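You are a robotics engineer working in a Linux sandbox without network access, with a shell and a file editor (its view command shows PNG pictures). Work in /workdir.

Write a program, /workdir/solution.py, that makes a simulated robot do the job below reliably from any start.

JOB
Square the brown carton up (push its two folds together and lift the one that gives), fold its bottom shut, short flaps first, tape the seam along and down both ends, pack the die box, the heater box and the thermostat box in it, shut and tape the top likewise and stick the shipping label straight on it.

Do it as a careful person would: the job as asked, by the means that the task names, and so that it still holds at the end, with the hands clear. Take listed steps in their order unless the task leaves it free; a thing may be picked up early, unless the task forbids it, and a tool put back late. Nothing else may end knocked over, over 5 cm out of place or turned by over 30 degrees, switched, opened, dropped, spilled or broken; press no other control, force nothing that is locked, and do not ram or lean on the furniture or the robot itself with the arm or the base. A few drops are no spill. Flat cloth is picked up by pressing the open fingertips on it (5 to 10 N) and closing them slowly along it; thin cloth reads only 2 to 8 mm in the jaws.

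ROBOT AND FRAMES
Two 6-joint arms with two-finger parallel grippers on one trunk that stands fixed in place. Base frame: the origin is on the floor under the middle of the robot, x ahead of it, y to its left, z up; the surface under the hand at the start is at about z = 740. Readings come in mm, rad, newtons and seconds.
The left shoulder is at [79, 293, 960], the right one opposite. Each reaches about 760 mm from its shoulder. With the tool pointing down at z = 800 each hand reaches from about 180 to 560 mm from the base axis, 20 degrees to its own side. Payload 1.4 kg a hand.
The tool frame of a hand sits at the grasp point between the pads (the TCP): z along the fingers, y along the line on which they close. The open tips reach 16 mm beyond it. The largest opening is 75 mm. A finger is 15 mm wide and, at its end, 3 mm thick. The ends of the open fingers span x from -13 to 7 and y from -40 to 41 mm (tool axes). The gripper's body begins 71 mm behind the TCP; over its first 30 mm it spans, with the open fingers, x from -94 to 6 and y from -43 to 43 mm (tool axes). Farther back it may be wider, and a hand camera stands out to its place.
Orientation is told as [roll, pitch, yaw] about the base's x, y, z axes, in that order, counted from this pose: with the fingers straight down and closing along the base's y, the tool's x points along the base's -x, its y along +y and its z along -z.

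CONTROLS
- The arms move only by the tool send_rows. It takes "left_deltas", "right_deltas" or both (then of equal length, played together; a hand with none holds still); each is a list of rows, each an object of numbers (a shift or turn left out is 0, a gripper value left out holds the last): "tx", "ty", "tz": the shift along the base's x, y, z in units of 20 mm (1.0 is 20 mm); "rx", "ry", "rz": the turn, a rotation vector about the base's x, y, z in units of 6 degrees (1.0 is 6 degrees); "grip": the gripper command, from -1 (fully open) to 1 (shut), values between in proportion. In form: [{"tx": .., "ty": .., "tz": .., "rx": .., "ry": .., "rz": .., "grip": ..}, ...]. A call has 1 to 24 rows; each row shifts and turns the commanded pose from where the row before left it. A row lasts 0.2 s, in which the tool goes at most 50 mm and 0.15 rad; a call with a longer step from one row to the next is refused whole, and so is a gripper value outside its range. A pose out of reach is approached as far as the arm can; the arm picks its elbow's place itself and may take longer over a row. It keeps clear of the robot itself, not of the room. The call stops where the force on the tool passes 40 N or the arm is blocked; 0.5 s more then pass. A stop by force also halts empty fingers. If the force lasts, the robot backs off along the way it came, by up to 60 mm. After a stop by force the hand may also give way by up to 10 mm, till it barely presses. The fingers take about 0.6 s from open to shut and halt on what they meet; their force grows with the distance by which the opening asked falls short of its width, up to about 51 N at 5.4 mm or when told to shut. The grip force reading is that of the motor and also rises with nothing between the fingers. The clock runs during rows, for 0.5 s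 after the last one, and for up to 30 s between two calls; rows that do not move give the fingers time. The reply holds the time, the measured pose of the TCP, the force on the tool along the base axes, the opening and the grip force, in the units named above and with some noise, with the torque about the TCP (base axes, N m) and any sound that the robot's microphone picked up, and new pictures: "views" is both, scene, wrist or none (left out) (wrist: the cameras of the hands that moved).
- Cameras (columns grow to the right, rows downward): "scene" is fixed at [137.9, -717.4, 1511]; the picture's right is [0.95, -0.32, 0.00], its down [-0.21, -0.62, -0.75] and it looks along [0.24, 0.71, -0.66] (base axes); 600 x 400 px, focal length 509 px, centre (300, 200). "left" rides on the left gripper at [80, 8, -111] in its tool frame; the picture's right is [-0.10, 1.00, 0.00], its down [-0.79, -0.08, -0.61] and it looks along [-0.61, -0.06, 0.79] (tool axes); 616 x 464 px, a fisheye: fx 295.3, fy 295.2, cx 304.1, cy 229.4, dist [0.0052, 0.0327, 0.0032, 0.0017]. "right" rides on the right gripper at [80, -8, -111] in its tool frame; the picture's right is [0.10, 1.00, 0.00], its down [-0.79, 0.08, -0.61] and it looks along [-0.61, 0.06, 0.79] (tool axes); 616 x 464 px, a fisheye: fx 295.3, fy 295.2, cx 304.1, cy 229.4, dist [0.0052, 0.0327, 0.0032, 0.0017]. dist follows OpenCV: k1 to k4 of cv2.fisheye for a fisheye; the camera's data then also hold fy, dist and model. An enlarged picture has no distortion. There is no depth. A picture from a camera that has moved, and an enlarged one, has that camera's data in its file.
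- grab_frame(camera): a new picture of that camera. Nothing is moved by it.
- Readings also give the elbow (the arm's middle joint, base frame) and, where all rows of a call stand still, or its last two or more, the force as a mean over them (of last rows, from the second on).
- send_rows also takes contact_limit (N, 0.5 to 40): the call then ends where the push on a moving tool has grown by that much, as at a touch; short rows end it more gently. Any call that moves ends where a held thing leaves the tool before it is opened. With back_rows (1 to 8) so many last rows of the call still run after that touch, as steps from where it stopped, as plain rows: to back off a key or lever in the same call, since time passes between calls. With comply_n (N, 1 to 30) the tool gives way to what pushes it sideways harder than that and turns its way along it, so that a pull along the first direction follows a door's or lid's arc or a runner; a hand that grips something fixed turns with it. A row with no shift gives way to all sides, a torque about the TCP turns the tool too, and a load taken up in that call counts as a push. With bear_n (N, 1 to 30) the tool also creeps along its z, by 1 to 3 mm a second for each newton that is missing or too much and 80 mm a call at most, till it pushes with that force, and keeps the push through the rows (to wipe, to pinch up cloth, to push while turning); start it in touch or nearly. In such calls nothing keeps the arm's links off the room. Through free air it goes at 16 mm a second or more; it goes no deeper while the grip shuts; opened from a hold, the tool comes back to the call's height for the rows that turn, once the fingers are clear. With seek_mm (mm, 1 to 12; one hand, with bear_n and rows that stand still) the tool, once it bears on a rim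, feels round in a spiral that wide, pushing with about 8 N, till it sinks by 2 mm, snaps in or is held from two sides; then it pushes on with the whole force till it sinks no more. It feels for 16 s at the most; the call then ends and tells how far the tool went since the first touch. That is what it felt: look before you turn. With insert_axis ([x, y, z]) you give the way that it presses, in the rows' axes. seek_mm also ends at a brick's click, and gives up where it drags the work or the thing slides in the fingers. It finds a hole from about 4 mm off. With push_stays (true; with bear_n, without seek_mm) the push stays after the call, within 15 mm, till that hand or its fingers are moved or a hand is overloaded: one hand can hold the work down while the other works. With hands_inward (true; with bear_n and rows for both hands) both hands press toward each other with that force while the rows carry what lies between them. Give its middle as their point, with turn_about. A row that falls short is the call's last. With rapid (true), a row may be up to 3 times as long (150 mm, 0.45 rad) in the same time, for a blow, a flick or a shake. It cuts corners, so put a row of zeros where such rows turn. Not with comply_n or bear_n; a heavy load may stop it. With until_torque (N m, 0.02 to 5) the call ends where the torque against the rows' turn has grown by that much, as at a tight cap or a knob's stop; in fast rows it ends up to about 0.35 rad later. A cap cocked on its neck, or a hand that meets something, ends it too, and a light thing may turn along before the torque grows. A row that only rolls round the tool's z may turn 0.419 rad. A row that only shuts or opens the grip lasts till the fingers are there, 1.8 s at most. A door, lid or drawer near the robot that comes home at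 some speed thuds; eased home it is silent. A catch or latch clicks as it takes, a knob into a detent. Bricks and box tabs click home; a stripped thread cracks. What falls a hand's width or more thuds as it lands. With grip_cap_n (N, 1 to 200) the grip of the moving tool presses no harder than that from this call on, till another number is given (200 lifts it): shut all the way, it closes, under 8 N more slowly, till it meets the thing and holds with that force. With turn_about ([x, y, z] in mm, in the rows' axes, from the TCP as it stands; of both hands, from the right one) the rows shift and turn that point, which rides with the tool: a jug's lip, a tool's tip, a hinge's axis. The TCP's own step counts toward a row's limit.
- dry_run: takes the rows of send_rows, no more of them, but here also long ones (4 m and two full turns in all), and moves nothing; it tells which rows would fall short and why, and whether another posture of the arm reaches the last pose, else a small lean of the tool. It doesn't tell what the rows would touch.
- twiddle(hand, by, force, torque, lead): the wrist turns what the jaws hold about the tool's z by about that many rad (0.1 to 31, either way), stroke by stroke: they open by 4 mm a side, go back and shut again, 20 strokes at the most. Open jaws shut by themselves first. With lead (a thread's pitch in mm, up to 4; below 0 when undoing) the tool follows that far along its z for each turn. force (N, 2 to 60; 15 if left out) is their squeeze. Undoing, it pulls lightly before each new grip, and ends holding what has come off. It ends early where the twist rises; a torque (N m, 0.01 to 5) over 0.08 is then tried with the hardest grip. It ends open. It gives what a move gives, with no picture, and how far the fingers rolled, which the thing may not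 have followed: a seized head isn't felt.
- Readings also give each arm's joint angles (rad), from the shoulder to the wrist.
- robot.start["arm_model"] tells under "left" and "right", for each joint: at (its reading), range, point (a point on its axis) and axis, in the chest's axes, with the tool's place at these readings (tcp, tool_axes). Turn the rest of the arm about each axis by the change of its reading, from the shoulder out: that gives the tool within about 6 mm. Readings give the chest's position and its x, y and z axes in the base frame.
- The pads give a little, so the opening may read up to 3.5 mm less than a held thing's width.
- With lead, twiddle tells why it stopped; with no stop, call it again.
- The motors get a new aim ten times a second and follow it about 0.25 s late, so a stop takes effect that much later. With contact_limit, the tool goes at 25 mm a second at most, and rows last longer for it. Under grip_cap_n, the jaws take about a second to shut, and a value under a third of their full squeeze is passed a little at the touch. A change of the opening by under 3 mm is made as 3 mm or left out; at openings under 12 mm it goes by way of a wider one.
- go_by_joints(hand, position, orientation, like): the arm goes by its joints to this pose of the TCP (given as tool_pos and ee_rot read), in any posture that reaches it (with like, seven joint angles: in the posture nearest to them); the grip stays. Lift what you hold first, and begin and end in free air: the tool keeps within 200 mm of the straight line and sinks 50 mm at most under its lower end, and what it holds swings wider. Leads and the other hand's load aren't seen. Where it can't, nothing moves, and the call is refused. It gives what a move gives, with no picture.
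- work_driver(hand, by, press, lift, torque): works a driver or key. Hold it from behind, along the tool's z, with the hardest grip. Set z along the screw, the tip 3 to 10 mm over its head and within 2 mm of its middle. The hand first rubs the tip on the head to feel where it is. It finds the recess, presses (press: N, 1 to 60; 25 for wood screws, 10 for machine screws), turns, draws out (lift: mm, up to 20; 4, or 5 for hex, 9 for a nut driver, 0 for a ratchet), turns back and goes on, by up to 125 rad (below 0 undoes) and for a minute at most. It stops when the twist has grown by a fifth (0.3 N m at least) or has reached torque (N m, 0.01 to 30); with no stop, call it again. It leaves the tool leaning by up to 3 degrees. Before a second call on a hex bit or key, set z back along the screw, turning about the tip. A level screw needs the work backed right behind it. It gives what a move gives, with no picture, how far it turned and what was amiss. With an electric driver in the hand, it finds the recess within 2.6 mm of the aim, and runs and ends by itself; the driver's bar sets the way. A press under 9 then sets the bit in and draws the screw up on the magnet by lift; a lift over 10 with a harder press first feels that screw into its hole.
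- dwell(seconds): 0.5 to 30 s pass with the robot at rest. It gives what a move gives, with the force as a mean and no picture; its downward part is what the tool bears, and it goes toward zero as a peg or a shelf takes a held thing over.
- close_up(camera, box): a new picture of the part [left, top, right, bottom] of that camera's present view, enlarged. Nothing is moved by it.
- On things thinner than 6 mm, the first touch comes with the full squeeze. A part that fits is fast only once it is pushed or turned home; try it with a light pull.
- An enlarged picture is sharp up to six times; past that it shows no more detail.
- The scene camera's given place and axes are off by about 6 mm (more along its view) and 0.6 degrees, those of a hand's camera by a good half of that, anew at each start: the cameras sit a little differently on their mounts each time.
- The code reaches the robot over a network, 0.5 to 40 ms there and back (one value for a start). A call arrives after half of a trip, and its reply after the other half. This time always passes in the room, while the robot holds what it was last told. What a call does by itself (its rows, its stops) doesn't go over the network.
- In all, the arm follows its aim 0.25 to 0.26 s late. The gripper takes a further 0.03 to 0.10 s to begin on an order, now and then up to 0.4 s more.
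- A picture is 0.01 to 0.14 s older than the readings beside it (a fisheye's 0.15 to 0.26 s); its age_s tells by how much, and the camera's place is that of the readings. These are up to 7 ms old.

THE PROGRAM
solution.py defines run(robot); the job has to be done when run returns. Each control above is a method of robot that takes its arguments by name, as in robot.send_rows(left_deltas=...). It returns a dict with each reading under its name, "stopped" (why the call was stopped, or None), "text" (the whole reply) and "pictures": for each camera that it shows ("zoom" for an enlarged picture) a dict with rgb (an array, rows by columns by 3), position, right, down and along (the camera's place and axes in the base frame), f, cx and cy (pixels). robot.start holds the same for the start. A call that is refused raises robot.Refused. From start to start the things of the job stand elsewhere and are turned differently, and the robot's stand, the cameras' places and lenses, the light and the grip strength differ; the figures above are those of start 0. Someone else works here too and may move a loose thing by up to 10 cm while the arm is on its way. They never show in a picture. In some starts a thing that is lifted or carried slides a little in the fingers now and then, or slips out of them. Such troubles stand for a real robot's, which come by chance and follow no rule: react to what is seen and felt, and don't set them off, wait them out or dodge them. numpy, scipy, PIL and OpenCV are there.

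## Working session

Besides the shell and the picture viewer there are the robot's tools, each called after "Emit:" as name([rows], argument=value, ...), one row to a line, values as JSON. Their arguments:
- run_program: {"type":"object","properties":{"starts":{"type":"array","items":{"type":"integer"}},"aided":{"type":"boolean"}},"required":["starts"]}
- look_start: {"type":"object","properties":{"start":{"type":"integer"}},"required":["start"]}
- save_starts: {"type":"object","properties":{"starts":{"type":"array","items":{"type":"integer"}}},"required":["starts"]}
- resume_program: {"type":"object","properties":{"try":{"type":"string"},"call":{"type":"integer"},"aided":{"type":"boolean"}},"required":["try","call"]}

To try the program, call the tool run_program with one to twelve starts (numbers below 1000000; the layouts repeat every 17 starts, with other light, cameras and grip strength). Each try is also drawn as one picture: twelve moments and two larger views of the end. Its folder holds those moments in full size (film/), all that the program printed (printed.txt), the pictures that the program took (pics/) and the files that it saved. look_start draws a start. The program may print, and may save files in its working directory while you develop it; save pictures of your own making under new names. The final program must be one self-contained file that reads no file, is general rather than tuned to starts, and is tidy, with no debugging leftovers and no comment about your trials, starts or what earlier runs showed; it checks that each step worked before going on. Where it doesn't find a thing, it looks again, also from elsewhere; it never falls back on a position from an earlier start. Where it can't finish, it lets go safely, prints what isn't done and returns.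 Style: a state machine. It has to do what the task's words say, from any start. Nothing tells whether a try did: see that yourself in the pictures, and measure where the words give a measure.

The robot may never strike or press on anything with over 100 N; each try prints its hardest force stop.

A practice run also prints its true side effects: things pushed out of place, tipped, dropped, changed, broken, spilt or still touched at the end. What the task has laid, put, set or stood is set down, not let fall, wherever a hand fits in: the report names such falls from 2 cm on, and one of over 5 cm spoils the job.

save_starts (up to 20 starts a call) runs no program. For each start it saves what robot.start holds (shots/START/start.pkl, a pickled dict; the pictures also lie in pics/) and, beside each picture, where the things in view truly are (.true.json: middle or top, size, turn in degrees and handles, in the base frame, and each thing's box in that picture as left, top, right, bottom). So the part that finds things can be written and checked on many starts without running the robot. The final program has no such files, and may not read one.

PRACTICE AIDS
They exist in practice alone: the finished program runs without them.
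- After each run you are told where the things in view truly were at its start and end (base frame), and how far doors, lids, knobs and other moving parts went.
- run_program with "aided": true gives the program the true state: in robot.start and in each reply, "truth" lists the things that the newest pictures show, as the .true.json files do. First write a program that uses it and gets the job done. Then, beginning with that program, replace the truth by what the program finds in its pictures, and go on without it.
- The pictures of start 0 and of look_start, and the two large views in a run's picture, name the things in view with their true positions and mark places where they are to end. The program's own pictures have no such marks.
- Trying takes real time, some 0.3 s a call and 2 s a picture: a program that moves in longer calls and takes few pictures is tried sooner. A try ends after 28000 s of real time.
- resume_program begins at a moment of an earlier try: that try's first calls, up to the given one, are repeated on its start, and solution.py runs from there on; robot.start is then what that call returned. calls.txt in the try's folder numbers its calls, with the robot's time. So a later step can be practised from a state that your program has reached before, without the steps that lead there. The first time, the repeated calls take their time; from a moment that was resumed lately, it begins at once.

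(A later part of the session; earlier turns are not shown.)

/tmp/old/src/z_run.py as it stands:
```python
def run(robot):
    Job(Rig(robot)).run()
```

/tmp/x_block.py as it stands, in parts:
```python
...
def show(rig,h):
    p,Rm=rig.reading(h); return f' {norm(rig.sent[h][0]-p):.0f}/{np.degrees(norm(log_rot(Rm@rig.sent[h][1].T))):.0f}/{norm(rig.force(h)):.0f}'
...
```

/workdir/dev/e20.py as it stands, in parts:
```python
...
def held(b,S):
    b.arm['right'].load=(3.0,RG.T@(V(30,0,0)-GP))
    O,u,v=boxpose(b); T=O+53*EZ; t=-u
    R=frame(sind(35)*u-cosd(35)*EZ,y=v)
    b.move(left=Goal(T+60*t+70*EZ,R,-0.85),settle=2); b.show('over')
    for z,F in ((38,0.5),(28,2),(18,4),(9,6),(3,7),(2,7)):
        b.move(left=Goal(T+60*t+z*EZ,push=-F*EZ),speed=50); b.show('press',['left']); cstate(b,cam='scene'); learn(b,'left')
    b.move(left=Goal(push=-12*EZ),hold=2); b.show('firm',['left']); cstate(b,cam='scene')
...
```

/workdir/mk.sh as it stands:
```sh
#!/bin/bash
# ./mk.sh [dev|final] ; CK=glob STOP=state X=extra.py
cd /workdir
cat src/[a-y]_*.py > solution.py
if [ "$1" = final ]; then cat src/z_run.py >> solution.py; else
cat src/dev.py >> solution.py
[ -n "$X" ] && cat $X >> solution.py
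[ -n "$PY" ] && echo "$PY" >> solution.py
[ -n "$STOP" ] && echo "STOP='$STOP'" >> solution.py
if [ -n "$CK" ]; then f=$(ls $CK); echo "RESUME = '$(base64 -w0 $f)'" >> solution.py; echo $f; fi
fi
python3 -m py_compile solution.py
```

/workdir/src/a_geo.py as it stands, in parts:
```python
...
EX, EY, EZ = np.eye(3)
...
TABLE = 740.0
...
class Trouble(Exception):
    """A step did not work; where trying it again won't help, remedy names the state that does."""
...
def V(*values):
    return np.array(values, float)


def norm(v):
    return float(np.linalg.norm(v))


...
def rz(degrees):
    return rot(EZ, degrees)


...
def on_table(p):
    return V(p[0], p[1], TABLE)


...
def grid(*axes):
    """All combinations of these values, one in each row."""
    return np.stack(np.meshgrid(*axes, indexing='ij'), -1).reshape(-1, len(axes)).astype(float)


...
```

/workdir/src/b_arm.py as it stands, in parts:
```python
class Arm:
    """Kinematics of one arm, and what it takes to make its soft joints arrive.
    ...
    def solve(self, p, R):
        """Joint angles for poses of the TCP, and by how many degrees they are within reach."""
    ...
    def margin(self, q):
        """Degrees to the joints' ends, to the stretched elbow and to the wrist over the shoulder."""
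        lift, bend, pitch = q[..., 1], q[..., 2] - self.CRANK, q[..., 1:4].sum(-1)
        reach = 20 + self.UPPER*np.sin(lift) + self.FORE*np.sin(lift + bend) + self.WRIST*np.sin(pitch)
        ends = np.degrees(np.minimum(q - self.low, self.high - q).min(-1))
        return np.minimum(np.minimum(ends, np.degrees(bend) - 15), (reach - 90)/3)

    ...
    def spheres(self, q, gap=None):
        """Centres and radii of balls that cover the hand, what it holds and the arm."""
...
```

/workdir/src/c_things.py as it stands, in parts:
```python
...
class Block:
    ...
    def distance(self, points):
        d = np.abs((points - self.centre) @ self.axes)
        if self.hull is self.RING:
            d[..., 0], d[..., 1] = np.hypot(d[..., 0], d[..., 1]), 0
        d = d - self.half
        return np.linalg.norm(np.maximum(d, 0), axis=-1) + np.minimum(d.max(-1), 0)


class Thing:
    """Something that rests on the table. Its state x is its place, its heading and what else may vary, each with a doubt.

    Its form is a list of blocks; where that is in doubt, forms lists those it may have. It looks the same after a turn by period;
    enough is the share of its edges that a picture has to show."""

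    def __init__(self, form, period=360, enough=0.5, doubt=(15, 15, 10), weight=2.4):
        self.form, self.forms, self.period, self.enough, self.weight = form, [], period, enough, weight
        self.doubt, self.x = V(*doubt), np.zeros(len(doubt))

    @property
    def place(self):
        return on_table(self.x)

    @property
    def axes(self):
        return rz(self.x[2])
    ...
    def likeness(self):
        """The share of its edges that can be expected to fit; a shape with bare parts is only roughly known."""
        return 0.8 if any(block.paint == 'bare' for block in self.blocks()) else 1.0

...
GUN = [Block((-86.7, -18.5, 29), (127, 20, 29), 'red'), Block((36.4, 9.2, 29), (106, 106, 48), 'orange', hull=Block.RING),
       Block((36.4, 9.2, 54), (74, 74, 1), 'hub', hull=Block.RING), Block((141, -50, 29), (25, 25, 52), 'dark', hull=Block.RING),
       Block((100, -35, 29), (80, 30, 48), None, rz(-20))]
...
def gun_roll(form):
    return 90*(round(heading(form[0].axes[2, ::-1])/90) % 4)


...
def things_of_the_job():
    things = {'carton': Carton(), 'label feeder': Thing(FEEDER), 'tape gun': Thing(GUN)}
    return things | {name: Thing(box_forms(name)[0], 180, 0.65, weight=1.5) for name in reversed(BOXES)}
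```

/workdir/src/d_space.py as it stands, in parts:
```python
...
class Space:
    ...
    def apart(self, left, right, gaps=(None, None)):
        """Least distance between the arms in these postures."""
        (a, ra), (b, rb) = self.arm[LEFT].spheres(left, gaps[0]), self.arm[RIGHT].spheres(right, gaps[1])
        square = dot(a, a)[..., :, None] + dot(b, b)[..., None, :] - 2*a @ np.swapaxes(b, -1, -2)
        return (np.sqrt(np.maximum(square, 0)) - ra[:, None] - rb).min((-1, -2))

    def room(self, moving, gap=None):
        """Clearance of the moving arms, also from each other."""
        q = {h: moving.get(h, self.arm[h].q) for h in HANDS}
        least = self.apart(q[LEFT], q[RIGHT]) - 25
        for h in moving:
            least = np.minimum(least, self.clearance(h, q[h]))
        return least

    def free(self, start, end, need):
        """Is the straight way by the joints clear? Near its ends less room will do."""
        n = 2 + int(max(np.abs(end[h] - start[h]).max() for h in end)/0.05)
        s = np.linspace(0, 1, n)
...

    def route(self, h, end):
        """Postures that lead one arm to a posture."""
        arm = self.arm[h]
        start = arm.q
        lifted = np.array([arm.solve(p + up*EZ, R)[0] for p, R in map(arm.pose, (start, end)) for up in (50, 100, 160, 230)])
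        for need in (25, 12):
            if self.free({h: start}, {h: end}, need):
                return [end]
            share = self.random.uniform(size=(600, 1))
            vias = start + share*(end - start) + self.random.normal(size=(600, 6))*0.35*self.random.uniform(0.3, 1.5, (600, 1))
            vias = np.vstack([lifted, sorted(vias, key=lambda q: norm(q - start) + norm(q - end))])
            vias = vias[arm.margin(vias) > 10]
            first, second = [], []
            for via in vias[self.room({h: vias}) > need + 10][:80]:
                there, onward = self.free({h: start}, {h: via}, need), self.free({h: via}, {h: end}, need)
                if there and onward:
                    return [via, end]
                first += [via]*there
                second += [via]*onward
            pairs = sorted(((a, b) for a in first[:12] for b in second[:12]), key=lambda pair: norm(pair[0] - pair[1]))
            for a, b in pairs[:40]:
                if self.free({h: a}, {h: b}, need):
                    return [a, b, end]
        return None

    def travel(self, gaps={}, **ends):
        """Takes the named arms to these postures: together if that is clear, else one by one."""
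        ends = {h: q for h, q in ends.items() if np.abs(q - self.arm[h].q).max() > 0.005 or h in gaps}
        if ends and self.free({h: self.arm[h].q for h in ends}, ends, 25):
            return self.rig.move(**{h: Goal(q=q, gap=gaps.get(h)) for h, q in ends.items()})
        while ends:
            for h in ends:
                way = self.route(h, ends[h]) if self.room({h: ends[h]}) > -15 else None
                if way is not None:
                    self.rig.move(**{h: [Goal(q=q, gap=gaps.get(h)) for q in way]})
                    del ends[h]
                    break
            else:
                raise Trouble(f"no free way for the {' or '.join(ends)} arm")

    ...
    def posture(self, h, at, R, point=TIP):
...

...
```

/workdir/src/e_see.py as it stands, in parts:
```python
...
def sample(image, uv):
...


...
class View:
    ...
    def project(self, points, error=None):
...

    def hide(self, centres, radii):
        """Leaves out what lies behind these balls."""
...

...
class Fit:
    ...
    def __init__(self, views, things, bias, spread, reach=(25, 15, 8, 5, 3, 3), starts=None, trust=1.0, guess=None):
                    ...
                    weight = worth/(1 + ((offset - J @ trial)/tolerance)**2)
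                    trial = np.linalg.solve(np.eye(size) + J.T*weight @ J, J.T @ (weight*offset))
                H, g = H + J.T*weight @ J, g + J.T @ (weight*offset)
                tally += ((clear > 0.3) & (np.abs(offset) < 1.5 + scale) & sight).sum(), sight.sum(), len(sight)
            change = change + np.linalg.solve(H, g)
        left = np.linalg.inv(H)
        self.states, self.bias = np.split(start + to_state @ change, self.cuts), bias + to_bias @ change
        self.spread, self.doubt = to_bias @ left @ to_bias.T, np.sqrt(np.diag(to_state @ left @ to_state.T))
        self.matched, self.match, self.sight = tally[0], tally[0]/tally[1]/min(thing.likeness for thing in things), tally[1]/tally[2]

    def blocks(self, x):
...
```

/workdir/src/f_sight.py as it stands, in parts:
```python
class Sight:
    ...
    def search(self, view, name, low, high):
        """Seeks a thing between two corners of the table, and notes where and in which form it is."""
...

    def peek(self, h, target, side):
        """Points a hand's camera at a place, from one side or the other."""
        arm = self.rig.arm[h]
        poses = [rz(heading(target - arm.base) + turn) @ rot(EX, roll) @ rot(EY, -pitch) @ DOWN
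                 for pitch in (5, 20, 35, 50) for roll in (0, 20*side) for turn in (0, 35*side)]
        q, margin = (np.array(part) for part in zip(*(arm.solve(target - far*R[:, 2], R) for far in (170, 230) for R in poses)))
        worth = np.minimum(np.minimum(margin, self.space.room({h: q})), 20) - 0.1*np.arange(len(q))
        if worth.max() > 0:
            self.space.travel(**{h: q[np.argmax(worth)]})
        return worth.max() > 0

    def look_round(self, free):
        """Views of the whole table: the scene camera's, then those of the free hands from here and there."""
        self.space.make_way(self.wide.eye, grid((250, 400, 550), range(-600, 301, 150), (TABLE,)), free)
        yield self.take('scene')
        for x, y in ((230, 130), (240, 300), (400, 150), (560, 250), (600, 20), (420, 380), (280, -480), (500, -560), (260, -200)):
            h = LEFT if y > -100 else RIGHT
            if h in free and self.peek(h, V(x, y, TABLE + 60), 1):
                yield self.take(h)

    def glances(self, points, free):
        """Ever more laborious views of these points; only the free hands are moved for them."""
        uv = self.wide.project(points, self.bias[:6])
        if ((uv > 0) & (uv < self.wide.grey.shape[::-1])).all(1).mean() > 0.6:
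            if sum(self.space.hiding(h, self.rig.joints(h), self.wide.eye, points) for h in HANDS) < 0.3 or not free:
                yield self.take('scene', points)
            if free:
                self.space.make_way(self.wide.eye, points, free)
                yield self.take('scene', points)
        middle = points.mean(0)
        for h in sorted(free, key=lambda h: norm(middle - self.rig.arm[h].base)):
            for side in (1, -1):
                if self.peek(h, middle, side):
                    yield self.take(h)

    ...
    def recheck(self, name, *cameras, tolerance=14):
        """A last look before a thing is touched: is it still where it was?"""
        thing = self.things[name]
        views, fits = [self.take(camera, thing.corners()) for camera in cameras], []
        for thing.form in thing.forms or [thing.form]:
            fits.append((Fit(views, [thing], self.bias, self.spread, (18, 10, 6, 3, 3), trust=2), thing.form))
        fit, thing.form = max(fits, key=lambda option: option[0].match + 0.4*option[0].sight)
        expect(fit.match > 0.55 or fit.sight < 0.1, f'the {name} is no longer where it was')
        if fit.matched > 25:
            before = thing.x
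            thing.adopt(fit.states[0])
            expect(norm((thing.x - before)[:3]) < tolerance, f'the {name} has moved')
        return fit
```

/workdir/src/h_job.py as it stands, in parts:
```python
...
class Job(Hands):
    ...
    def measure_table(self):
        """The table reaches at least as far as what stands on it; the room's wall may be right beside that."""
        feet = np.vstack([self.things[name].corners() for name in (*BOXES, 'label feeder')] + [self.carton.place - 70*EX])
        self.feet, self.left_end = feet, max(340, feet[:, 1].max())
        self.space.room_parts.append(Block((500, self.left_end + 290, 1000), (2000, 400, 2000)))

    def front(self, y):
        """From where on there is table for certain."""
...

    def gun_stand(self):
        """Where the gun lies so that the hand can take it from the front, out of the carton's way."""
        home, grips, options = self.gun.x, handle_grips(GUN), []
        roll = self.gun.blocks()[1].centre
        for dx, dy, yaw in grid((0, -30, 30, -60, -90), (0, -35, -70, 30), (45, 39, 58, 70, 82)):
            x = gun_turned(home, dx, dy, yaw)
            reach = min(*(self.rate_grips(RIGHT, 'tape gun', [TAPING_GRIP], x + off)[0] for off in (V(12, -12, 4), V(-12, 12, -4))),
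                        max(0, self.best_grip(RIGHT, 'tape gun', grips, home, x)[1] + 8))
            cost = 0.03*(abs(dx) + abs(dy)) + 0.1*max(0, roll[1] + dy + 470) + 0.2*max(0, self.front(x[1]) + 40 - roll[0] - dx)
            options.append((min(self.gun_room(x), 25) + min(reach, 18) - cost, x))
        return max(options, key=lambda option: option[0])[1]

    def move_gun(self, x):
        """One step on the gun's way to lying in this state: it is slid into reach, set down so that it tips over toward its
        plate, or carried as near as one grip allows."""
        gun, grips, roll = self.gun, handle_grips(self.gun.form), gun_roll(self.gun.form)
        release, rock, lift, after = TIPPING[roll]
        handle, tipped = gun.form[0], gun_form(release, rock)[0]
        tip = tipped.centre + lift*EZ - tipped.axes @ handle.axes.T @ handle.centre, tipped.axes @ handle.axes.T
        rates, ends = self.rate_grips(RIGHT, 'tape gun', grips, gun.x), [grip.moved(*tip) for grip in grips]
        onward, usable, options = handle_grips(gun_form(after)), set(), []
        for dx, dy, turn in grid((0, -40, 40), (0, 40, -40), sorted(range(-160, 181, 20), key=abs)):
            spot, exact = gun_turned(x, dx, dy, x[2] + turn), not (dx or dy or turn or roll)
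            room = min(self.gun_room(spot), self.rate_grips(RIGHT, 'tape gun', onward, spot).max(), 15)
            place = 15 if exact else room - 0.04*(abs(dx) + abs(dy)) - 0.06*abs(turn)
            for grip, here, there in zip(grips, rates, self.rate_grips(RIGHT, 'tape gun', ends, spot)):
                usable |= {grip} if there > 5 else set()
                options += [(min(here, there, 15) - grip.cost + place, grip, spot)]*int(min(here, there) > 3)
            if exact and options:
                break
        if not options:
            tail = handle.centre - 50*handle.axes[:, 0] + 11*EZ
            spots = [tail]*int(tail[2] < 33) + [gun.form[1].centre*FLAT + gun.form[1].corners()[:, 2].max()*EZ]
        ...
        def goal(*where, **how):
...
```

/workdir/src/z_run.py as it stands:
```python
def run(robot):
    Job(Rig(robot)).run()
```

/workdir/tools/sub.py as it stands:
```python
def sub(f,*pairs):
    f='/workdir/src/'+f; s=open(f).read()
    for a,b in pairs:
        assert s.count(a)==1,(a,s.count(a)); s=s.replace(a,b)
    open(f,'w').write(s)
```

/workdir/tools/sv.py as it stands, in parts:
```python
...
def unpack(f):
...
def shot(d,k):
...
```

View /tmp/m.png

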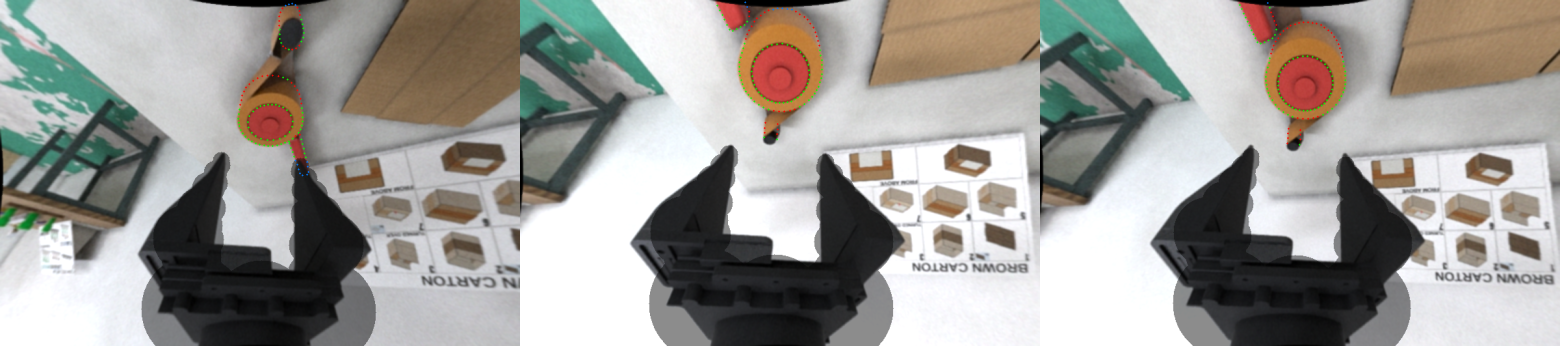

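```bash
cd /workdir && python - <<'E'
exec(open('tools/sub.py').read())
sub('c_things.py',
('''    enough is the share of its edges that a picture has to show."""

    def __init__(self, form, period=360, enough=0.5, doubt=(15, 15, 10), weight=2.4):
        self.form, self.forms, self.period, self.enough, self.weight = form, [], period, enough, weight
''','''    enough is the share of its edges that a picture has to show, and gloss the share that its shine may hide."""

    def __init__(self, form, period=360, enough=0.5, doubt=(15, 15, 10), weight=2.4, gloss=0.0):
        self.form, self.forms, self.period, self.enough, self.weight, self.gloss = form, [], period, enough, weight, gloss
'''),
("for block in self.blocks()) else 1.0","for block in self.blocks()) else 1 - self.gloss"),
("'tape gun': Thing(GUN)}","'tape gun': Thing(GUN, gloss=0.12)}"))
sub('e_see.py',("/min(thing.likeness for thing in things)","/max(thing.likeness for thing in things)"))
sub('f_sight.py',
("def peek(self, h, target, side):","def peek(self, h, target, side=1, near=170):"),
("for far in (170, 230) for R in poses","for far in (near, near + 60) for R in poses"),
("self.peek(h, V(x, y, TABLE + 60), 1)","self.peek(h, V(x, y, TABLE + 60))"),
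('''            for side in (1, -1):
                if self.peek(h, middle, side):''','''            for side, near in (1, 170), (-1, 170), (1, 270):
                if self.peek(h, middle, side, near):'''))
E
grep -n "super().__init__\|Thing.__init__" src/*.py; sed -n '/def solve/,/def /p;/def margin/,/def /p;/LIMITS/p' src/b_arm.py | head -70; sed -n 47,72p runs/113_start0/log.txt | cut -c1-200
```

```text
src/a_geo.py:24:        super().__init__(why)
src/c_things.py:76:        super().__init__(form, doubt=doubt)
src/c_things.py:104:        super().__init__(Form(True, False, Form.OPEN), 180, 0.4, (15, 15, 10, 0, 0, 0, 0, 0))
src/h_job.py:70:        super().__init__(rig)
    def solve(self, p, R):
        """Joint angles for poses of the TCP, and by how many degrees they are within reach."""
        x, z = R[..., 0], R[..., 2]
        wrist = p - R @ self.HAND - self.base - self.shift
        azimuth = np.arctan2(wrist[..., 1], wrist[..., 0])
        out, left = self.plane(azimuth)
        pitch = (np.arctan2(dot(z, out), z[..., 2]) + 1) % (2*math.pi) - 1
        back = np.cos(pitch)[..., None]*out - np.sin(pitch)[..., None]*EZ
        a, b = dot(wrist, out) - 20 - self.WRIST*np.sin(pitch), wrist[..., 2] - self.WRIST*np.cos(pitch)
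        bend = np.arccos(np.clip((a*a + b*b - self.UPPER**2 - self.FORE**2)/(2*self.UPPER*self.FORE), -1, 1))
        lift = np.arctan2(a, b) - np.arctan2(self.FORE*np.sin(bend), self.UPPER + self.FORE*np.cos(bend))
        q = np.stack([-self.side*azimuth, lift, bend + self.CRANK, pitch - lift - bend - self.CRANK,
                      np.arccos(np.clip(-self.side*dot(z, left), -1, 1)),
                      -self.side*np.arctan2(dot(cross(back, x), z), dot(back, x))], -1) - self.offset
        return q, self.margin(q) - np.maximum(0, np.hypot(a, b) - self.UPPER - self.FORE)

    def margin(self, q):
    def margin(self, q):
        """Degrees to the joints' ends, to the stretched elbow and to the wrist over the shoulder."""
        lift, bend, pitch = q[..., 1], q[..., 2] - self.CRANK, q[..., 1:4].sum(-1)
        reach = 20 + self.UPPER*np.sin(lift) + self.FORE*np.sin(lift + bend) + self.WRIST*np.sin(pitch)
        ends = np.degrees(np.minimum(q - self.low, self.high - q).min(-1))
        return np.minimum(np.minimum(ends, np.degrees(bend) - 15), (reach - 90)/3)

    def levers(self, q, point):
SETUP roll 270
[40] t88 grasp:1514<take:1535<move_gun:1801 | r [ 413 -433 910] e[-3.4 0.3 -1.5] r1 F[ 3 -0 0] g52
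[41] t89 grasp:1514<take:1535<move_gun:1801 | r [ 418 -434 914] e[ 1.8 -0.7 2 ] r1 F[ 1 -1 0] g62
[42] pic#18 right C[304,-127,742]y-30t0
   RECHECK tape gun x=[ 434. -459.  121.] err=[  5.7 -12.1   0.8] m1.18 s0.17 n95
[44] t92 grasp:1516<take:1535<move_gun:1801 | r [ 429 -445 899] e[ 3.7 -0 1 ] r1 F[ 0 -0 -2] g62
[45] t93 grasp:1516<take:1535<move_gun:1801 | r [ 426 -445 898] e[0.7 0.3 0.2] r0 F[ 3 0 -1] g62
[45] t93 grasp:1516<take:1535<move_gun:1801 | r [ 426 -445 898] e[0.7 0.3 0.2] r0 F[ 3 0 -1] g62
[46] t94 grasp:1517<take:1535<move_gun:1801 | r [ 438 -466 880] e[ 0.2 0.1 -1.1] r0 F[-2 1 0] g62
[47] t97 grasp:1522<take:1535<move_gun:1801 | r [ 446 -478 871] e[ 1.2 -0.8 -0.9] r0 F[-3 1 0] g34
[48] t98 take:1536<move_gun:1801 | r [ 437 -465 899] e[-1.6 1.7 -5.7] r2 F[ 0 0 -6] g34
TROUBLE no free way for the right arm ['ready_gun:2502', 'move_gun:1808', 'put:1578', 'approach:735', 'travel:724']
=== ready_gun call 48 t98
[49] t100 back_off:1603<recover:1704 | l [286 271 947] e[ 0.4 -0.8 1.9] r0 F[ 0 -1 -2] g75 | r [ 400 -406 945] e[-1.5 0.5 -2.3] r0 F[-0 -1 -6] g34
TROUBLE no free way for the right arm ['recover:1707', 'put:1578', 'approach:735', 'travel:724']
=== ready_gun call 49 t100
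[50] t102 back_off:1603<recover:1704 | l [286 270 959] e[-0 0.3 2.5] r0 F[-1 1 -1] g75 | r [ 359 -333 1003] e[1 1.6 0.6] r1 F[ 0 -1 -5] g34
TROUBLE no free way for the right arm ['recover:1707', 'put:1578', 'approach:735', 'travel:724']
=== ready_gun call 50 t102
[51] t105 back_off:1603<recover:1704 | l [287 269 970] e[1 0.9 0.7] r0 F[-2 1 -1] g75 | r [ 354 -405 1072] e[-4.2 -1.2 -2.2] r1 F[-0 0 -7] g34
TROUBLE no free way for the right arm ['recover:1707', 'put:1578', 'approach:735', 'travel:724']
=== ready_gun call 51 t105
[52] t107 back_off:1603<recover:1704 | l [288 268 977] e[ 1 0.4 -2.3] r1 F[-3 1 -1] g75 | r [ 355 -477 1137] e[ 3.4 -1.2 -5.1] r1 F[-2 1 -7] g34
TROUBLE no free way for the right arm ['recover:1707', 'put:1578', 'approach:735', 'travel:724']
=== ready_gun call 52 t107
[53] t109 back_off:1603<recover:1704 | l [287 266 986] e[-0.2 -0.1 -1.2] r0 F[-1 1 -1] g75 | r [ 351 -549 1209] e[-1.7 -0.7 0.7] r0 F[-2 2 -7] g34
```

```bash
cd /workdir && cat > /tmp/r.py <<'E'
exec(open('/workdir/tools/sv.py').read())
import time
for f in ('runs/113_start0/ck_0048_ready_gun.pkl','runs/113_start0/ck_0050_ready_gun.pkl'):
    job,st=unpack(f); S=job.space; h=RIGHT; grip=job.held[h][1]; x=job.gun.x; g=grip.goal(x,up=42); arm=S.arm[h]
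    end=S.posture(h,g.at,g.R,g.point); print(np.degrees(arm.q),np.degrees(end),S.room({h:arm.q}),S.room({h:end}),arm.margin(end))
    lifted = np.array([arm.solve(p + up*EZ, R)[0] for p, R in map(arm.pose, (arm.q, end)) for up in (50, 100, 160, 230)])
    print(np.degrees(lifted),arm.margin(lifted),S.room({h:lifted}))
    for q in lifted[4:]:
        s=np.linspace(0,1,12); print(S.room({h:q+s[:,None]*(end-q)}))
    t=time.time(); print(S.route(h,end),time.time()-t)
E
python /tmp/r.py; grep -n -B3 "no free way" runs/113_start13/log.txt runs/110_start30/log.txt | cut -c1-220
```

```text
[-13.3  12.4 122.7   2.9 123.8  29.1] [-46.8  53.   81.4  37.3  36.9  27.4] 18.15366402597602 -32.41458061012872 34.901870982395046
[[-13.3   7.6 115.9  14.6 123.8  29.1]
 [-13.3   5.  107.   26.  123.8  29.1]
 [-13.3   4.7  93.7  39.7 123.8  29.1]
 [-13.3   8.6  72.9  56.6 123.8  29.1]
 [-46.8  47.8  78.7  45.3  36.9  27.4]
 [-46.8  44.   73.5  54.3  36.9  27.4]
 [-46.8  42.   63.2  66.6  36.9  27.4]
 [-46.8  45.4  41.1  85.3  36.9  27.4]] [54.2 54.2 48.3 31.4 34.9 33.7 21.4  2.7] [ 64.  113.  154.7 176.4  17.6  52.5  82.5 117.5]
[ 17.6  13.    8.4   3.9  -0.7  -5.2  -9.8 -14.3 -18.9 -23.4 -27.9 -32.4]
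[ 52.5  47.2  42.1  37.1  30.8  21.7  12.5   3.5  -5.6 -14.6 -23.5 -32.4]
[ 82.5  73.2  64.3  55.8  47.7  39.9  32.6  24.3   9.9  -4.4 -18.5 -32.4]
[117.5 102.5  88.2  74.8  62.2  50.5  39.9  30.2  21.6   7.  -13.  -32.4]
[array([-0.7,  0.5,  1.4,  0.2,  1. ,  0.6]), array([-0.8,  0.9,  1.4,  0.7,  0.6,  0.5])] 0.5102920532226562
[ 14.7  -9.1 115.2  55.3 139.6  62. ] [-46.8  53.   81.4  37.3  36.9  27.4] 54.782607310737504 -32.41458061012872 34.901870982395046
[[ 14.7  -8.4 103.3  66.6 139.6  62. ]
 [ 14.7  -5.6  89.1  78.  139.6  62. ]
 [ 14.7   1.1  67.3  93.  139.6  62. ]
 [ 14.7  24.   13.3 124.1 139.6  62. ]
 [-46.8  47.8  78.7  45.3  36.9  27.4]
 [-46.8  44.   73.5  54.3  36.9  27.4]
 [-46.8  42.   63.2  66.6  36.9  27.4]
 [-46.8  45.4  41.1  85.3  36.9  27.4]] [ 21.4  10.   -5.  -36.1  34.9  33.7  21.4   2.7] [ 79.4 119.1 147.5 172.9  17.6  52.5  82.5 117.5]
[ 17.6  13.    8.4   3.9  -0.7  -5.2  -9.8 -14.3 -18.9 -23.4 -27.9 -32.4]
[ 52.5  47.2  42.1  37.1  30.8  21.7  12.5   3.5  -5.6 -14.6 -23.5 -32.4]
[ 82.5  73.2  64.3  55.8  47.7  39.9  32.6  24.3   9.9  -4.4 -18.5 -32.4]
[117.5 102.5  88.2  74.8  62.2  50.5  39.9  30.2  21.6   7.  -13.  -32.4]
[array([-0.8,  0.7,  1.1,  1.2,  0.6,  0.5]), array([-0.8,  0.9,  1.4,  0.7,  0.6,  0.5])] 0.19828176498413086
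runs/113_start13/log.txt-110-ROLL 270
runs/113_start13/log.txt-111-[86] pic#28 scene C[399,-100,743]y-73t1
runs/113_start13/log.txt-112-   LOCATE tape gun x=[ 481. -378.  244.] err=[ 0.3 -8.3  0.9]
runs/113_start13/log.txt:113:TROUBLE no free way for the right arm ['ready_gun:2506', 'ready_gun:1829', 'bring_gun:1819', 'move_gun:1801', 'take:1535', 'grasp:1514', 'approach:735', 'travel:724']
--
runs/110_start30/log.txt-441-=== ready_gun call 361 t612
runs/110_start30/log.txt-442-[362] pic#71 scene C[463,-73,861]y133t90 fb=90 kb=90 lb=90 lw=89 rb=90
runs/110_start30/log.txt-443-   LOCATE tape gun x=[ 490. -421. -113.] err=[ 1.5 -3.9  0.8]
runs/110_start30/log.txt:444:TROUBLE no free way for the right arm ['ready_gun:1821', 'bring_gun:1811', 'move_gun:1793', 'take:1528', 'grasp:1507', 'approach:735', 'travel:724']
```

```bash
cd /workdir && ls runs/113_start13/ck_00[5-9]* runs/110_start30/ck_036*; cat > /tmp/r.py <<'E'
exec(open('/workdir/tools/sv.py').read())
import time
def why(S,h,q):
    c,r=S.arm[h].spheres(q); o=[]
    for n,bl in [(n,t.blocks()) for n,t in S.things.items()]+[('body',S.body),('room',S.room_parts)]:
        d=np.min([b.distance(c)-r for b in bl],0)
        if n=='body': d=d[:7-Arm.LINKS]
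        if d.min()<20: o.append((n,round(d.min()),int(d.argmin()),len(d),c[d.argmin()].round()))
    return o,S.apart(S.arm[LEFT].q,q)
job,st=unpack('runs/113_start0/ck_0048_ready_gun.pkl'); S=job.space; h=RIGHT; grip=job.held[h][1]; x=job.gun.x; g=grip.goal(x,up=42); arm=S.arm[h]
print(why(S,h,S.posture(h,g.at,g.R,g.point)), Arm.TIPS,Arm.FINGERS,Arm.PALM,Arm.HAND_BALLS,Arm.LINKS)
for r,k in (('113_start13',28),('110_start30',71)):
    job,view=shot('runs/'+r,k); S=job.space
    for t in job.things.values(): t.__dict__.setdefault('gloss',0)
    job.sight.search(view,'tape gun',job.gun.x[:2]-150,job.gun.x[:2]+150); print(job.gun.x,gun_roll(job.gun.form))
    def travel(gaps={},**ends):
        q=ends[h]; print(np.degrees(S.arm[h].q),np.degrees(q),S.room({h:S.arm[h].q}),S.room({h:q}),why(S,h,q),why(S,h,S.arm[h].q),S.arm[h].gap,gaps)
        print(S.route(h,q)); raise Trouble('x')
    S.travel=travel
    try: job.move_gun(job.gun_place)
    except Trouble as e: print(e)
E
python /tmp/r.py
```

```text
runs/110_start30/ck_0361_ready_gun.pkl
runs/110_start30/ck_0362_ready_gun.pkl
runs/113_start13/ck_0060_ready_gun.pkl
runs/113_start13/ck_0064_ready_gun.pkl
runs/113_start13/ck_0085_ready_gun.pkl
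runs/113_start13/ck_0086_ready_gun.pkl
runs/113_start13/ck_0091_ready_gun.pkl
([('leaflet', 16, 42, 97, array([ 559., -407.,  726.])), ('room', -32, 41, 97, array([ 553., -408.,  720.]))], np.float64(465.90334508370086)) 8 26 36 41 16
[ 481.3 -378.3  243.9] 270
[ 22.9  64.1 119.9 -80.3 163.8  94.1] [  4.6  56.9  48.4  79.9  94.2 -54.8] 0.3994497551179954 19.242238034866602 ([('tape gun', 19, 3, 57, array([ 485., -305.,  854.]))], np.float64(451.67024980087194)) ([('carton', 2, 24, 57, array([ 485., -226.,  768.])), ('tape gun', 0, 6, 57, array([ 523., -260.,  771.])), ('room', 15, 24, 57, array([ 485., -226.,  768.]))], np.float64(351.12994138872415)) 51.9 {}
None
x
[ 490.5 -420.9 -113.2] 270
[  -4.8   45.1  152.5  -80.2   78.6 -104.8] [ -0.1  58.   50.4  76.2  94.5 -63.4] 8.794816822885032 13.248361389445304 ([('tape gun', 13, 3, 57, array([ 490., -348.,  836.]))], np.float64(236.47565458024212)) ([('tape gun', 18, 2, 57, array([ 486., -337.,  830.])), ('body', 9, 47, 48, array([ 237., -318.,  900.]))], np.float64(246.8652360977904)) 51.8 {}
None
x
```

```bash
cd /workdir && python - <<'E'
exec(open('tools/sub.py').read())
s=open('src/d_space.py').read()
a=s.index("    def route(self, h, end):"); b=s.index("    def travel(self")
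s=s[:a]+'''    def route(self, h, end):
        """Postures that lead one arm to a posture: straight, by one other, or along trees of ways that grow from both ends."""
        arm, random = self.arm[h], self.random
        start = arm.q
        lifted = np.array([arm.solve(p + up*EZ, R)[0] for p, R in map(arm.pose, (start, end)) for up in (50, 100, 160, 230)])

        def link(ways, via, need):
            return next(([*way, via] for way in ways if self.free({h: way[-1]}, {h: via}, need)), [])
        for need, rounds in (25, 2), (12, 4), (4, 5):
            if link([[start]], end, need):
                return [end]
            trees = [[start]], [[end]]
            for grown in range(rounds):
                a, b = (random.choice([way[-1] for way in tree], 600) for tree in trees)
                vias = a + random.uniform(-0.2, 1.2, (600, 1)).clip(0, 1)*(b - a) + random.normal(size=(600, 6))*random.uniform(0.1, 0.5, (600, 1))
                vias = np.vstack([lifted, sorted(vias, key=lambda q: norm(q - start) + norm(q - end))]) if grown < 2 else vias
                vias = vias[arm.margin(vias) > min(10, need)]
                for via in vias[self.room({h: vias}) > need + 10][:80]:
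                    there, onward = links = [link(tree[:1] + sorted(tree[1:], key=lambda way: norm(way[-1] - via))[:2*grown], via, need)
                                             for tree in trees]
                    if there and onward:
                        return there[1:] + onward[-2::-1]
                    for tree, way in zip(trees, links):
                        tree += [way]*bool(way)
        return None

'''+s[b:]
open('src/d_space.py','w').write(s)
sub('f_sight.py',("for thing.form in thing.forms or [thing.form]:\n            fits","for thing.form in thing.forms*isinstance(thing, Carton) or [thing.form]:\n            fits"))
sub('h_job.py',
('''    def gun_stand(self):''','''    def overhang(self, x, margin=0):
        """How far the gun's roll, in this state, is beyond the part of the table that is known to bear it."""
        roll = on_table(x) + rz(x[2]) @ GUN[1].centre
        return max(0, self.gun_side + margin - roll[1]) + max(0, self.front(roll[1]) + 40 + margin - roll[0])

    def gun_stand(self):'''))
E
python - <<'E'
import glob,re,json
E
cat > /tmp/r2.py <<'E'
exec(open('/workdir/tools/sv.py').read())
import time
for r,k in (('113_start13',28),('110_start30',71)):
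    job,view=shot('runs/'+r,k); S=job.space; h=RIGHT
    for t in job.things.values(): t.__dict__.setdefault('gloss',0)
    job.sight.search(view,'tape gun',job.gun.x[:2]-150,job.gun.x[:2]+150)
    def travel(gaps={},**ends):
        q=ends[h]
        for _ in range(6):
            t=time.time(); w=S.route(h,q); print(w and (len(w),round(np.abs(np.diff([S.arm[h].q]+w,axis=0)).max(1).sum(),1)),round(time.time()-t,1),end=' | ')
        print(); raise Trouble('x')
    S.travel=travel
    try: job.move_gun(job.gun_place)
    except Trouble as e: print(e)
E
python /tmp/r2.py; cat tools/dry.py | head -40
```

```text
None 16.1 | None 17.6 | None 17.8 | (2, np.float64(3.3)) 19.1 | None 19.6 | (2, np.float64(3.6)) 19.3 | 
x
(4, np.float64(2.9)) 4.0 | (4, np.float64(2.9)) 3.6 | (4, np.float64(2.8)) 3.4 | (4, np.float64(2.8)) 3.8 | (4, np.float64(2.9)) 4.8 | (4, np.float64(2.8)) 4.9 | 
x
exec(open('/workdir/tools/lay.py').read().split("if __name__")[0]); exec(open('/workdir/tools/fake.py').read())
import collections, traceback
from multiprocessing import Pool
cv2.setNumThreads(1)
class FakeSight:
    def __init__(s,rig,space): s.things=things_of_the_job(); s.space=space
    def locate(s,name,*a,**k):
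        t=s.space.things[name]=s.things[name]
        if getattr(t,"skews",0): t.x[3]=85
    def recheck(s,*a,**k): pass
    def seek(s,name,*a): s.locate(name); return 1
    def check_hold(s,*a): return None
    def shows(s,v,p,pts): return p!='white' or len(pts)>100
    def measure(s,v,t): return t.x
    def __getattr__(s,n): return lambda *a,**k: None
    wide=type('W',(),dict(eye=V(138,-717,1511)))
Sight=FakeSight
def expect(c,o,r=None):
    if not c and ('no room' in o or 'no way' in o or 'no place' in o): raise Trouble(o)
class FRig(Rig):
    def move(s,**kw):
        Rig.move(s,**kw); J=s.job
        s.worst=min(s.worst,s.margin)
        if s.margin<4: J.note+=f' <{list(kw)[0][0]}{traceback.extract_stack()[-2].name}:{traceback.extract_stack()[-2].lineno} {s.margin:.0f}>'
        s.near=min(s.near,float(J.space.apart(s.arm[LEFT].q,s.arm[RIGHT].q)))
    def gap(s,h):
        g=Rig.gap(s,h); return s.want.get(h,0) if g<1 else g
    def joints(s,h): return s.arm[h].q if hasattr(s.arm[h],'q') else Rig.joints(s,h)
def make(s,seed=None):
    rig=FRig(Fake(s)); rig.want={}; J=Job(rig); rig.job=J; J.tries=1; L=layout(s)
    if 'tape gun' not in L:
        L['tape gun']=things_of_the_job()['tape gun']; c=L['carton'].corners(); L['tape gun'].x=V(L['carton'].x[0]+30,c[:,1].min()-100,15)
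    if 'leaflet' not in L: L['leaflet']=Thing(LEAFLET); L['leaflet'].x=V(max(690,L['carton'].corners()[:,0].max()+115),-170,-90)
    for n,t in L.items():
        if n in J.things: J.things[n].x=t.x; t=J.things[n]
        J.space.things[n]=t
    take=J.grasp
    def take2(h,name,grip):
        rig.want[h]=grip.width; J.note+=f' {name[:2]}(c{grip.cost:.0f})'*(name!='tape gun'); take(h,name,grip)
    let=J.let_go
```

```bash
cd /workdir && cat > /tmp/e.py <<'E'
exec(open('/workdir/tools/sv.py').read())
import re
ims=[]
for L in range(17):
    ds=[d for d in sorted(glob.glob('runs/1*_start*')+glob.glob('runs/09*_start*')) if int(d.split('start')[1])%17==L and os.path.exists(d+'/sv_009.pkl') and os.path.exists(d+'/ck_0000_survey.pkl')]
    d=ds[-1]; acc=0; w=1e-3
    xs=np.arange(150,800,3.); ys=np.arange(-300,-850,-3.)
    P=grid(xs,ys,(TABLE,)).reshape(len(xs),len(ys),3)[::-1]
    for k in (5,7):
        job,v=shot(d,k); uv=v.project(P); m=sample(v.whole*v.shown,uv)[...,None]*(k==5 and 1 or 0.05); acc=acc+m*sample(v.rgb,uv); w=w+m
    im=np.clip(acc/w*170,0,255).astype(np.uint8).copy()
    for y in (-500,-600,-700): im[::6,int((-300-y)/3)]=(0,0,255)
    for x in (300,600): im[len(xs)-1-int((x-150)/3),::6]=(0,0,255)
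    cv2.putText(im,str(L),(2,14),0,0.5,(255,255,0),2); ims.append(np.pad(im,((2,2),(2,2),(0,0))))
ims.append(0*ims[0])
Image.fromarray(np.vstack([np.hstack(ims[i:i+6]) for i in range(0,18,6)])).save('/tmp/m.png')
E
python /tmp/e.py
```

```text
(no output)
```

View /tmp/m.png

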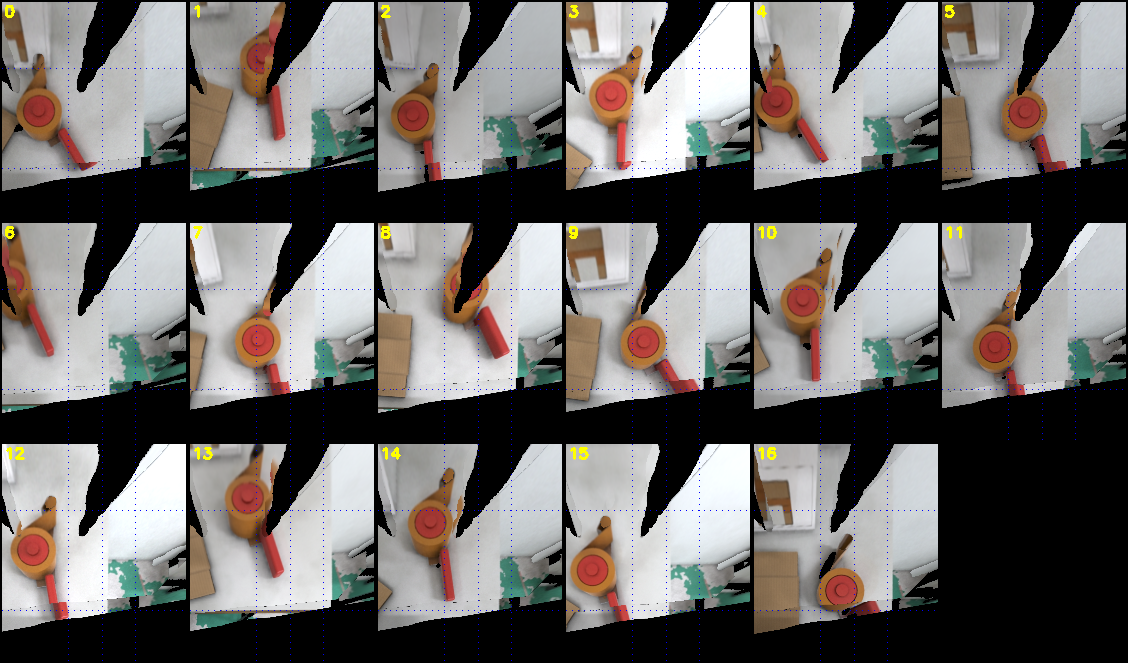

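```bash
cd /workdir && python - <<'E'
exec(open('tools/sub.py').read())
sub('h_job.py',
('''    def overhang(self, x, margin=0):
        """How far the gun's roll, in this state, is beyond the part of the table that is known to bear it."""
        roll = on_table(x) + rz(x[2]) @ GUN[1].centre
        return max(0, self.gun_side + margin - roll[1]) + max(0, self.front(roll[1]) + 40 + margin - roll[0])
''','''    def near_edge(self, x):
        """By how much the gun in this state lacks the room to tip over and roll without leaving the table."""
        roll = on_table(x) + rz(x[2]) @ GUN[1].centre
        return max(0, self.right_end + 190 - roll[1]) + max(0, self.front(roll[1]) + 130 - roll[0])
'''),
('''        self.feet, self.left_end = feet, max(340, feet[:, 1].max())
''','''        self.feet, self.left_end, self.right_end = feet, max(340, feet[:, 1].max()), min(-600, self.gun.blocks()[1].centre[1] - 150)
'''),
("grid((0, -40, 40), (0, 40, -40), sorted(","grid((0, -40, 40), (0, 40, -40, 80), sorted("),
("room - 0.04*(abs(dx) + abs(dy)) - 0.06*abs(turn)","room - 0.04*(abs(dx) + abs(dy)) - 0.06*abs(turn) - 0.12*self.near_edge(spot)"))
E
timeout 560 python tools/gundry.py 0 9 2>&1 | cut -c1-260
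```

```text
4 home[ 432 -400  32] place[ 439 -475  45] from (453, -518, 98) 270: [ 496 -403 165]r0 m13 5s; [ 439 -475  45]r0 m16 0s;
8 home[ 438 -494  15] place[ 451 -508  45] from (583, -468, 99) 270: DRAG [ 508 -393  99]r270 m19 6s; [ 477 -438 -115]r0 m22 6s; [ 451 -508  45]r0 m16 1s;
13 home[ 457 -468  15] place[ 467 -515  39] from (657, -450, 105) 0: DRAG [ 582 -375 105]r0 m37 8s; DRAG [ 532 -375 105]r0 m38 12s; <rleave:327 4> [ 467 -515  39]r0 m4 0s;
1 home[ 527 -514  7] place[ 480 -530  39] from (661, -374, 96) 0: overlap
12 home[ 414 -416  10] place[ 429 -503  45] from (551, -536, 152) 180: DRAG [ 501 -511 152]r180 m15 10s; [ 446 -431 165]r270 m6 10s; [ 484 -458 185]r0 m27 12s; [ 429 -503  45]r0 m21 0s;
14 home[ 393 -441  15] place[ 403 -523  39] from (460, -569, 2) 270: [ 424 -495 -101]r0 m7 11s; [ 403 -523  39]r0 m34 3s;
2 home[ 392 -423  6] place[ 408 -512  45] from (653, -428, 131) 270: DRAG DRAG [ 578 -353 131]r270 m36 12s; DRAG [ 503 -303 131]r270 m38 12s; [ 465 -441 165]r0 m20 8s; [ 408 -512  45]r0 m24 0s;
10 home[ 476 -448  2] place[ 490 -503  39] from (660, -376, 0) 180: TROUBLE no way to take the tape gun
6 home[ 498 -405  15] place[ 511 -489  45] from (390, -397, 31) 270: [ 520 -433 205]r0 m12 11s; [ 511 -489  45]r0 m12 0s;
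1 home[ 527 -514  7] place[ 480 -530  39] from (542, -505, 76) 270: DRAG [ 492 -455  76]r270 m19 8s; [ 500 -423 -101]r0 m15 8s; [ 480 -530  39]r0 m22 1s;
6 home[ 498 -405  15] place[ 511 -489  45] from (417, -412, 116) 0: [ 511 -489  45]r0 m20 0s;
4 home[ 432 -400  32] place[ 439 -475  45] from (495, -330, 176) 270: <rtake:276 1> [ 496 -403 165]r0 m1 9s; [ 439 -475  45]r0 m16 0s;
6 home[ 498 -405  15] place[ 511 -489  45] from (575, -407, 70) 270: DRAG [ 550 -382  70]r270 m16 9s; [ 525 -420 -95]r0 m15 10s; [ 511 -489  45]r0 m19 1s;
14 home[ 393 -441  15] place[ 403 -523  39] from (596, -448, 55) 0: DRAG [ 521 -448  55]r0 m19 12s; [ 403 -523  39]r0 m19 0s;
```

```bash
cd /workdir && tar czf bak/src_114.tgz src && PY="MAXT=9" ./mk.sh
```

```text
(no output)
```

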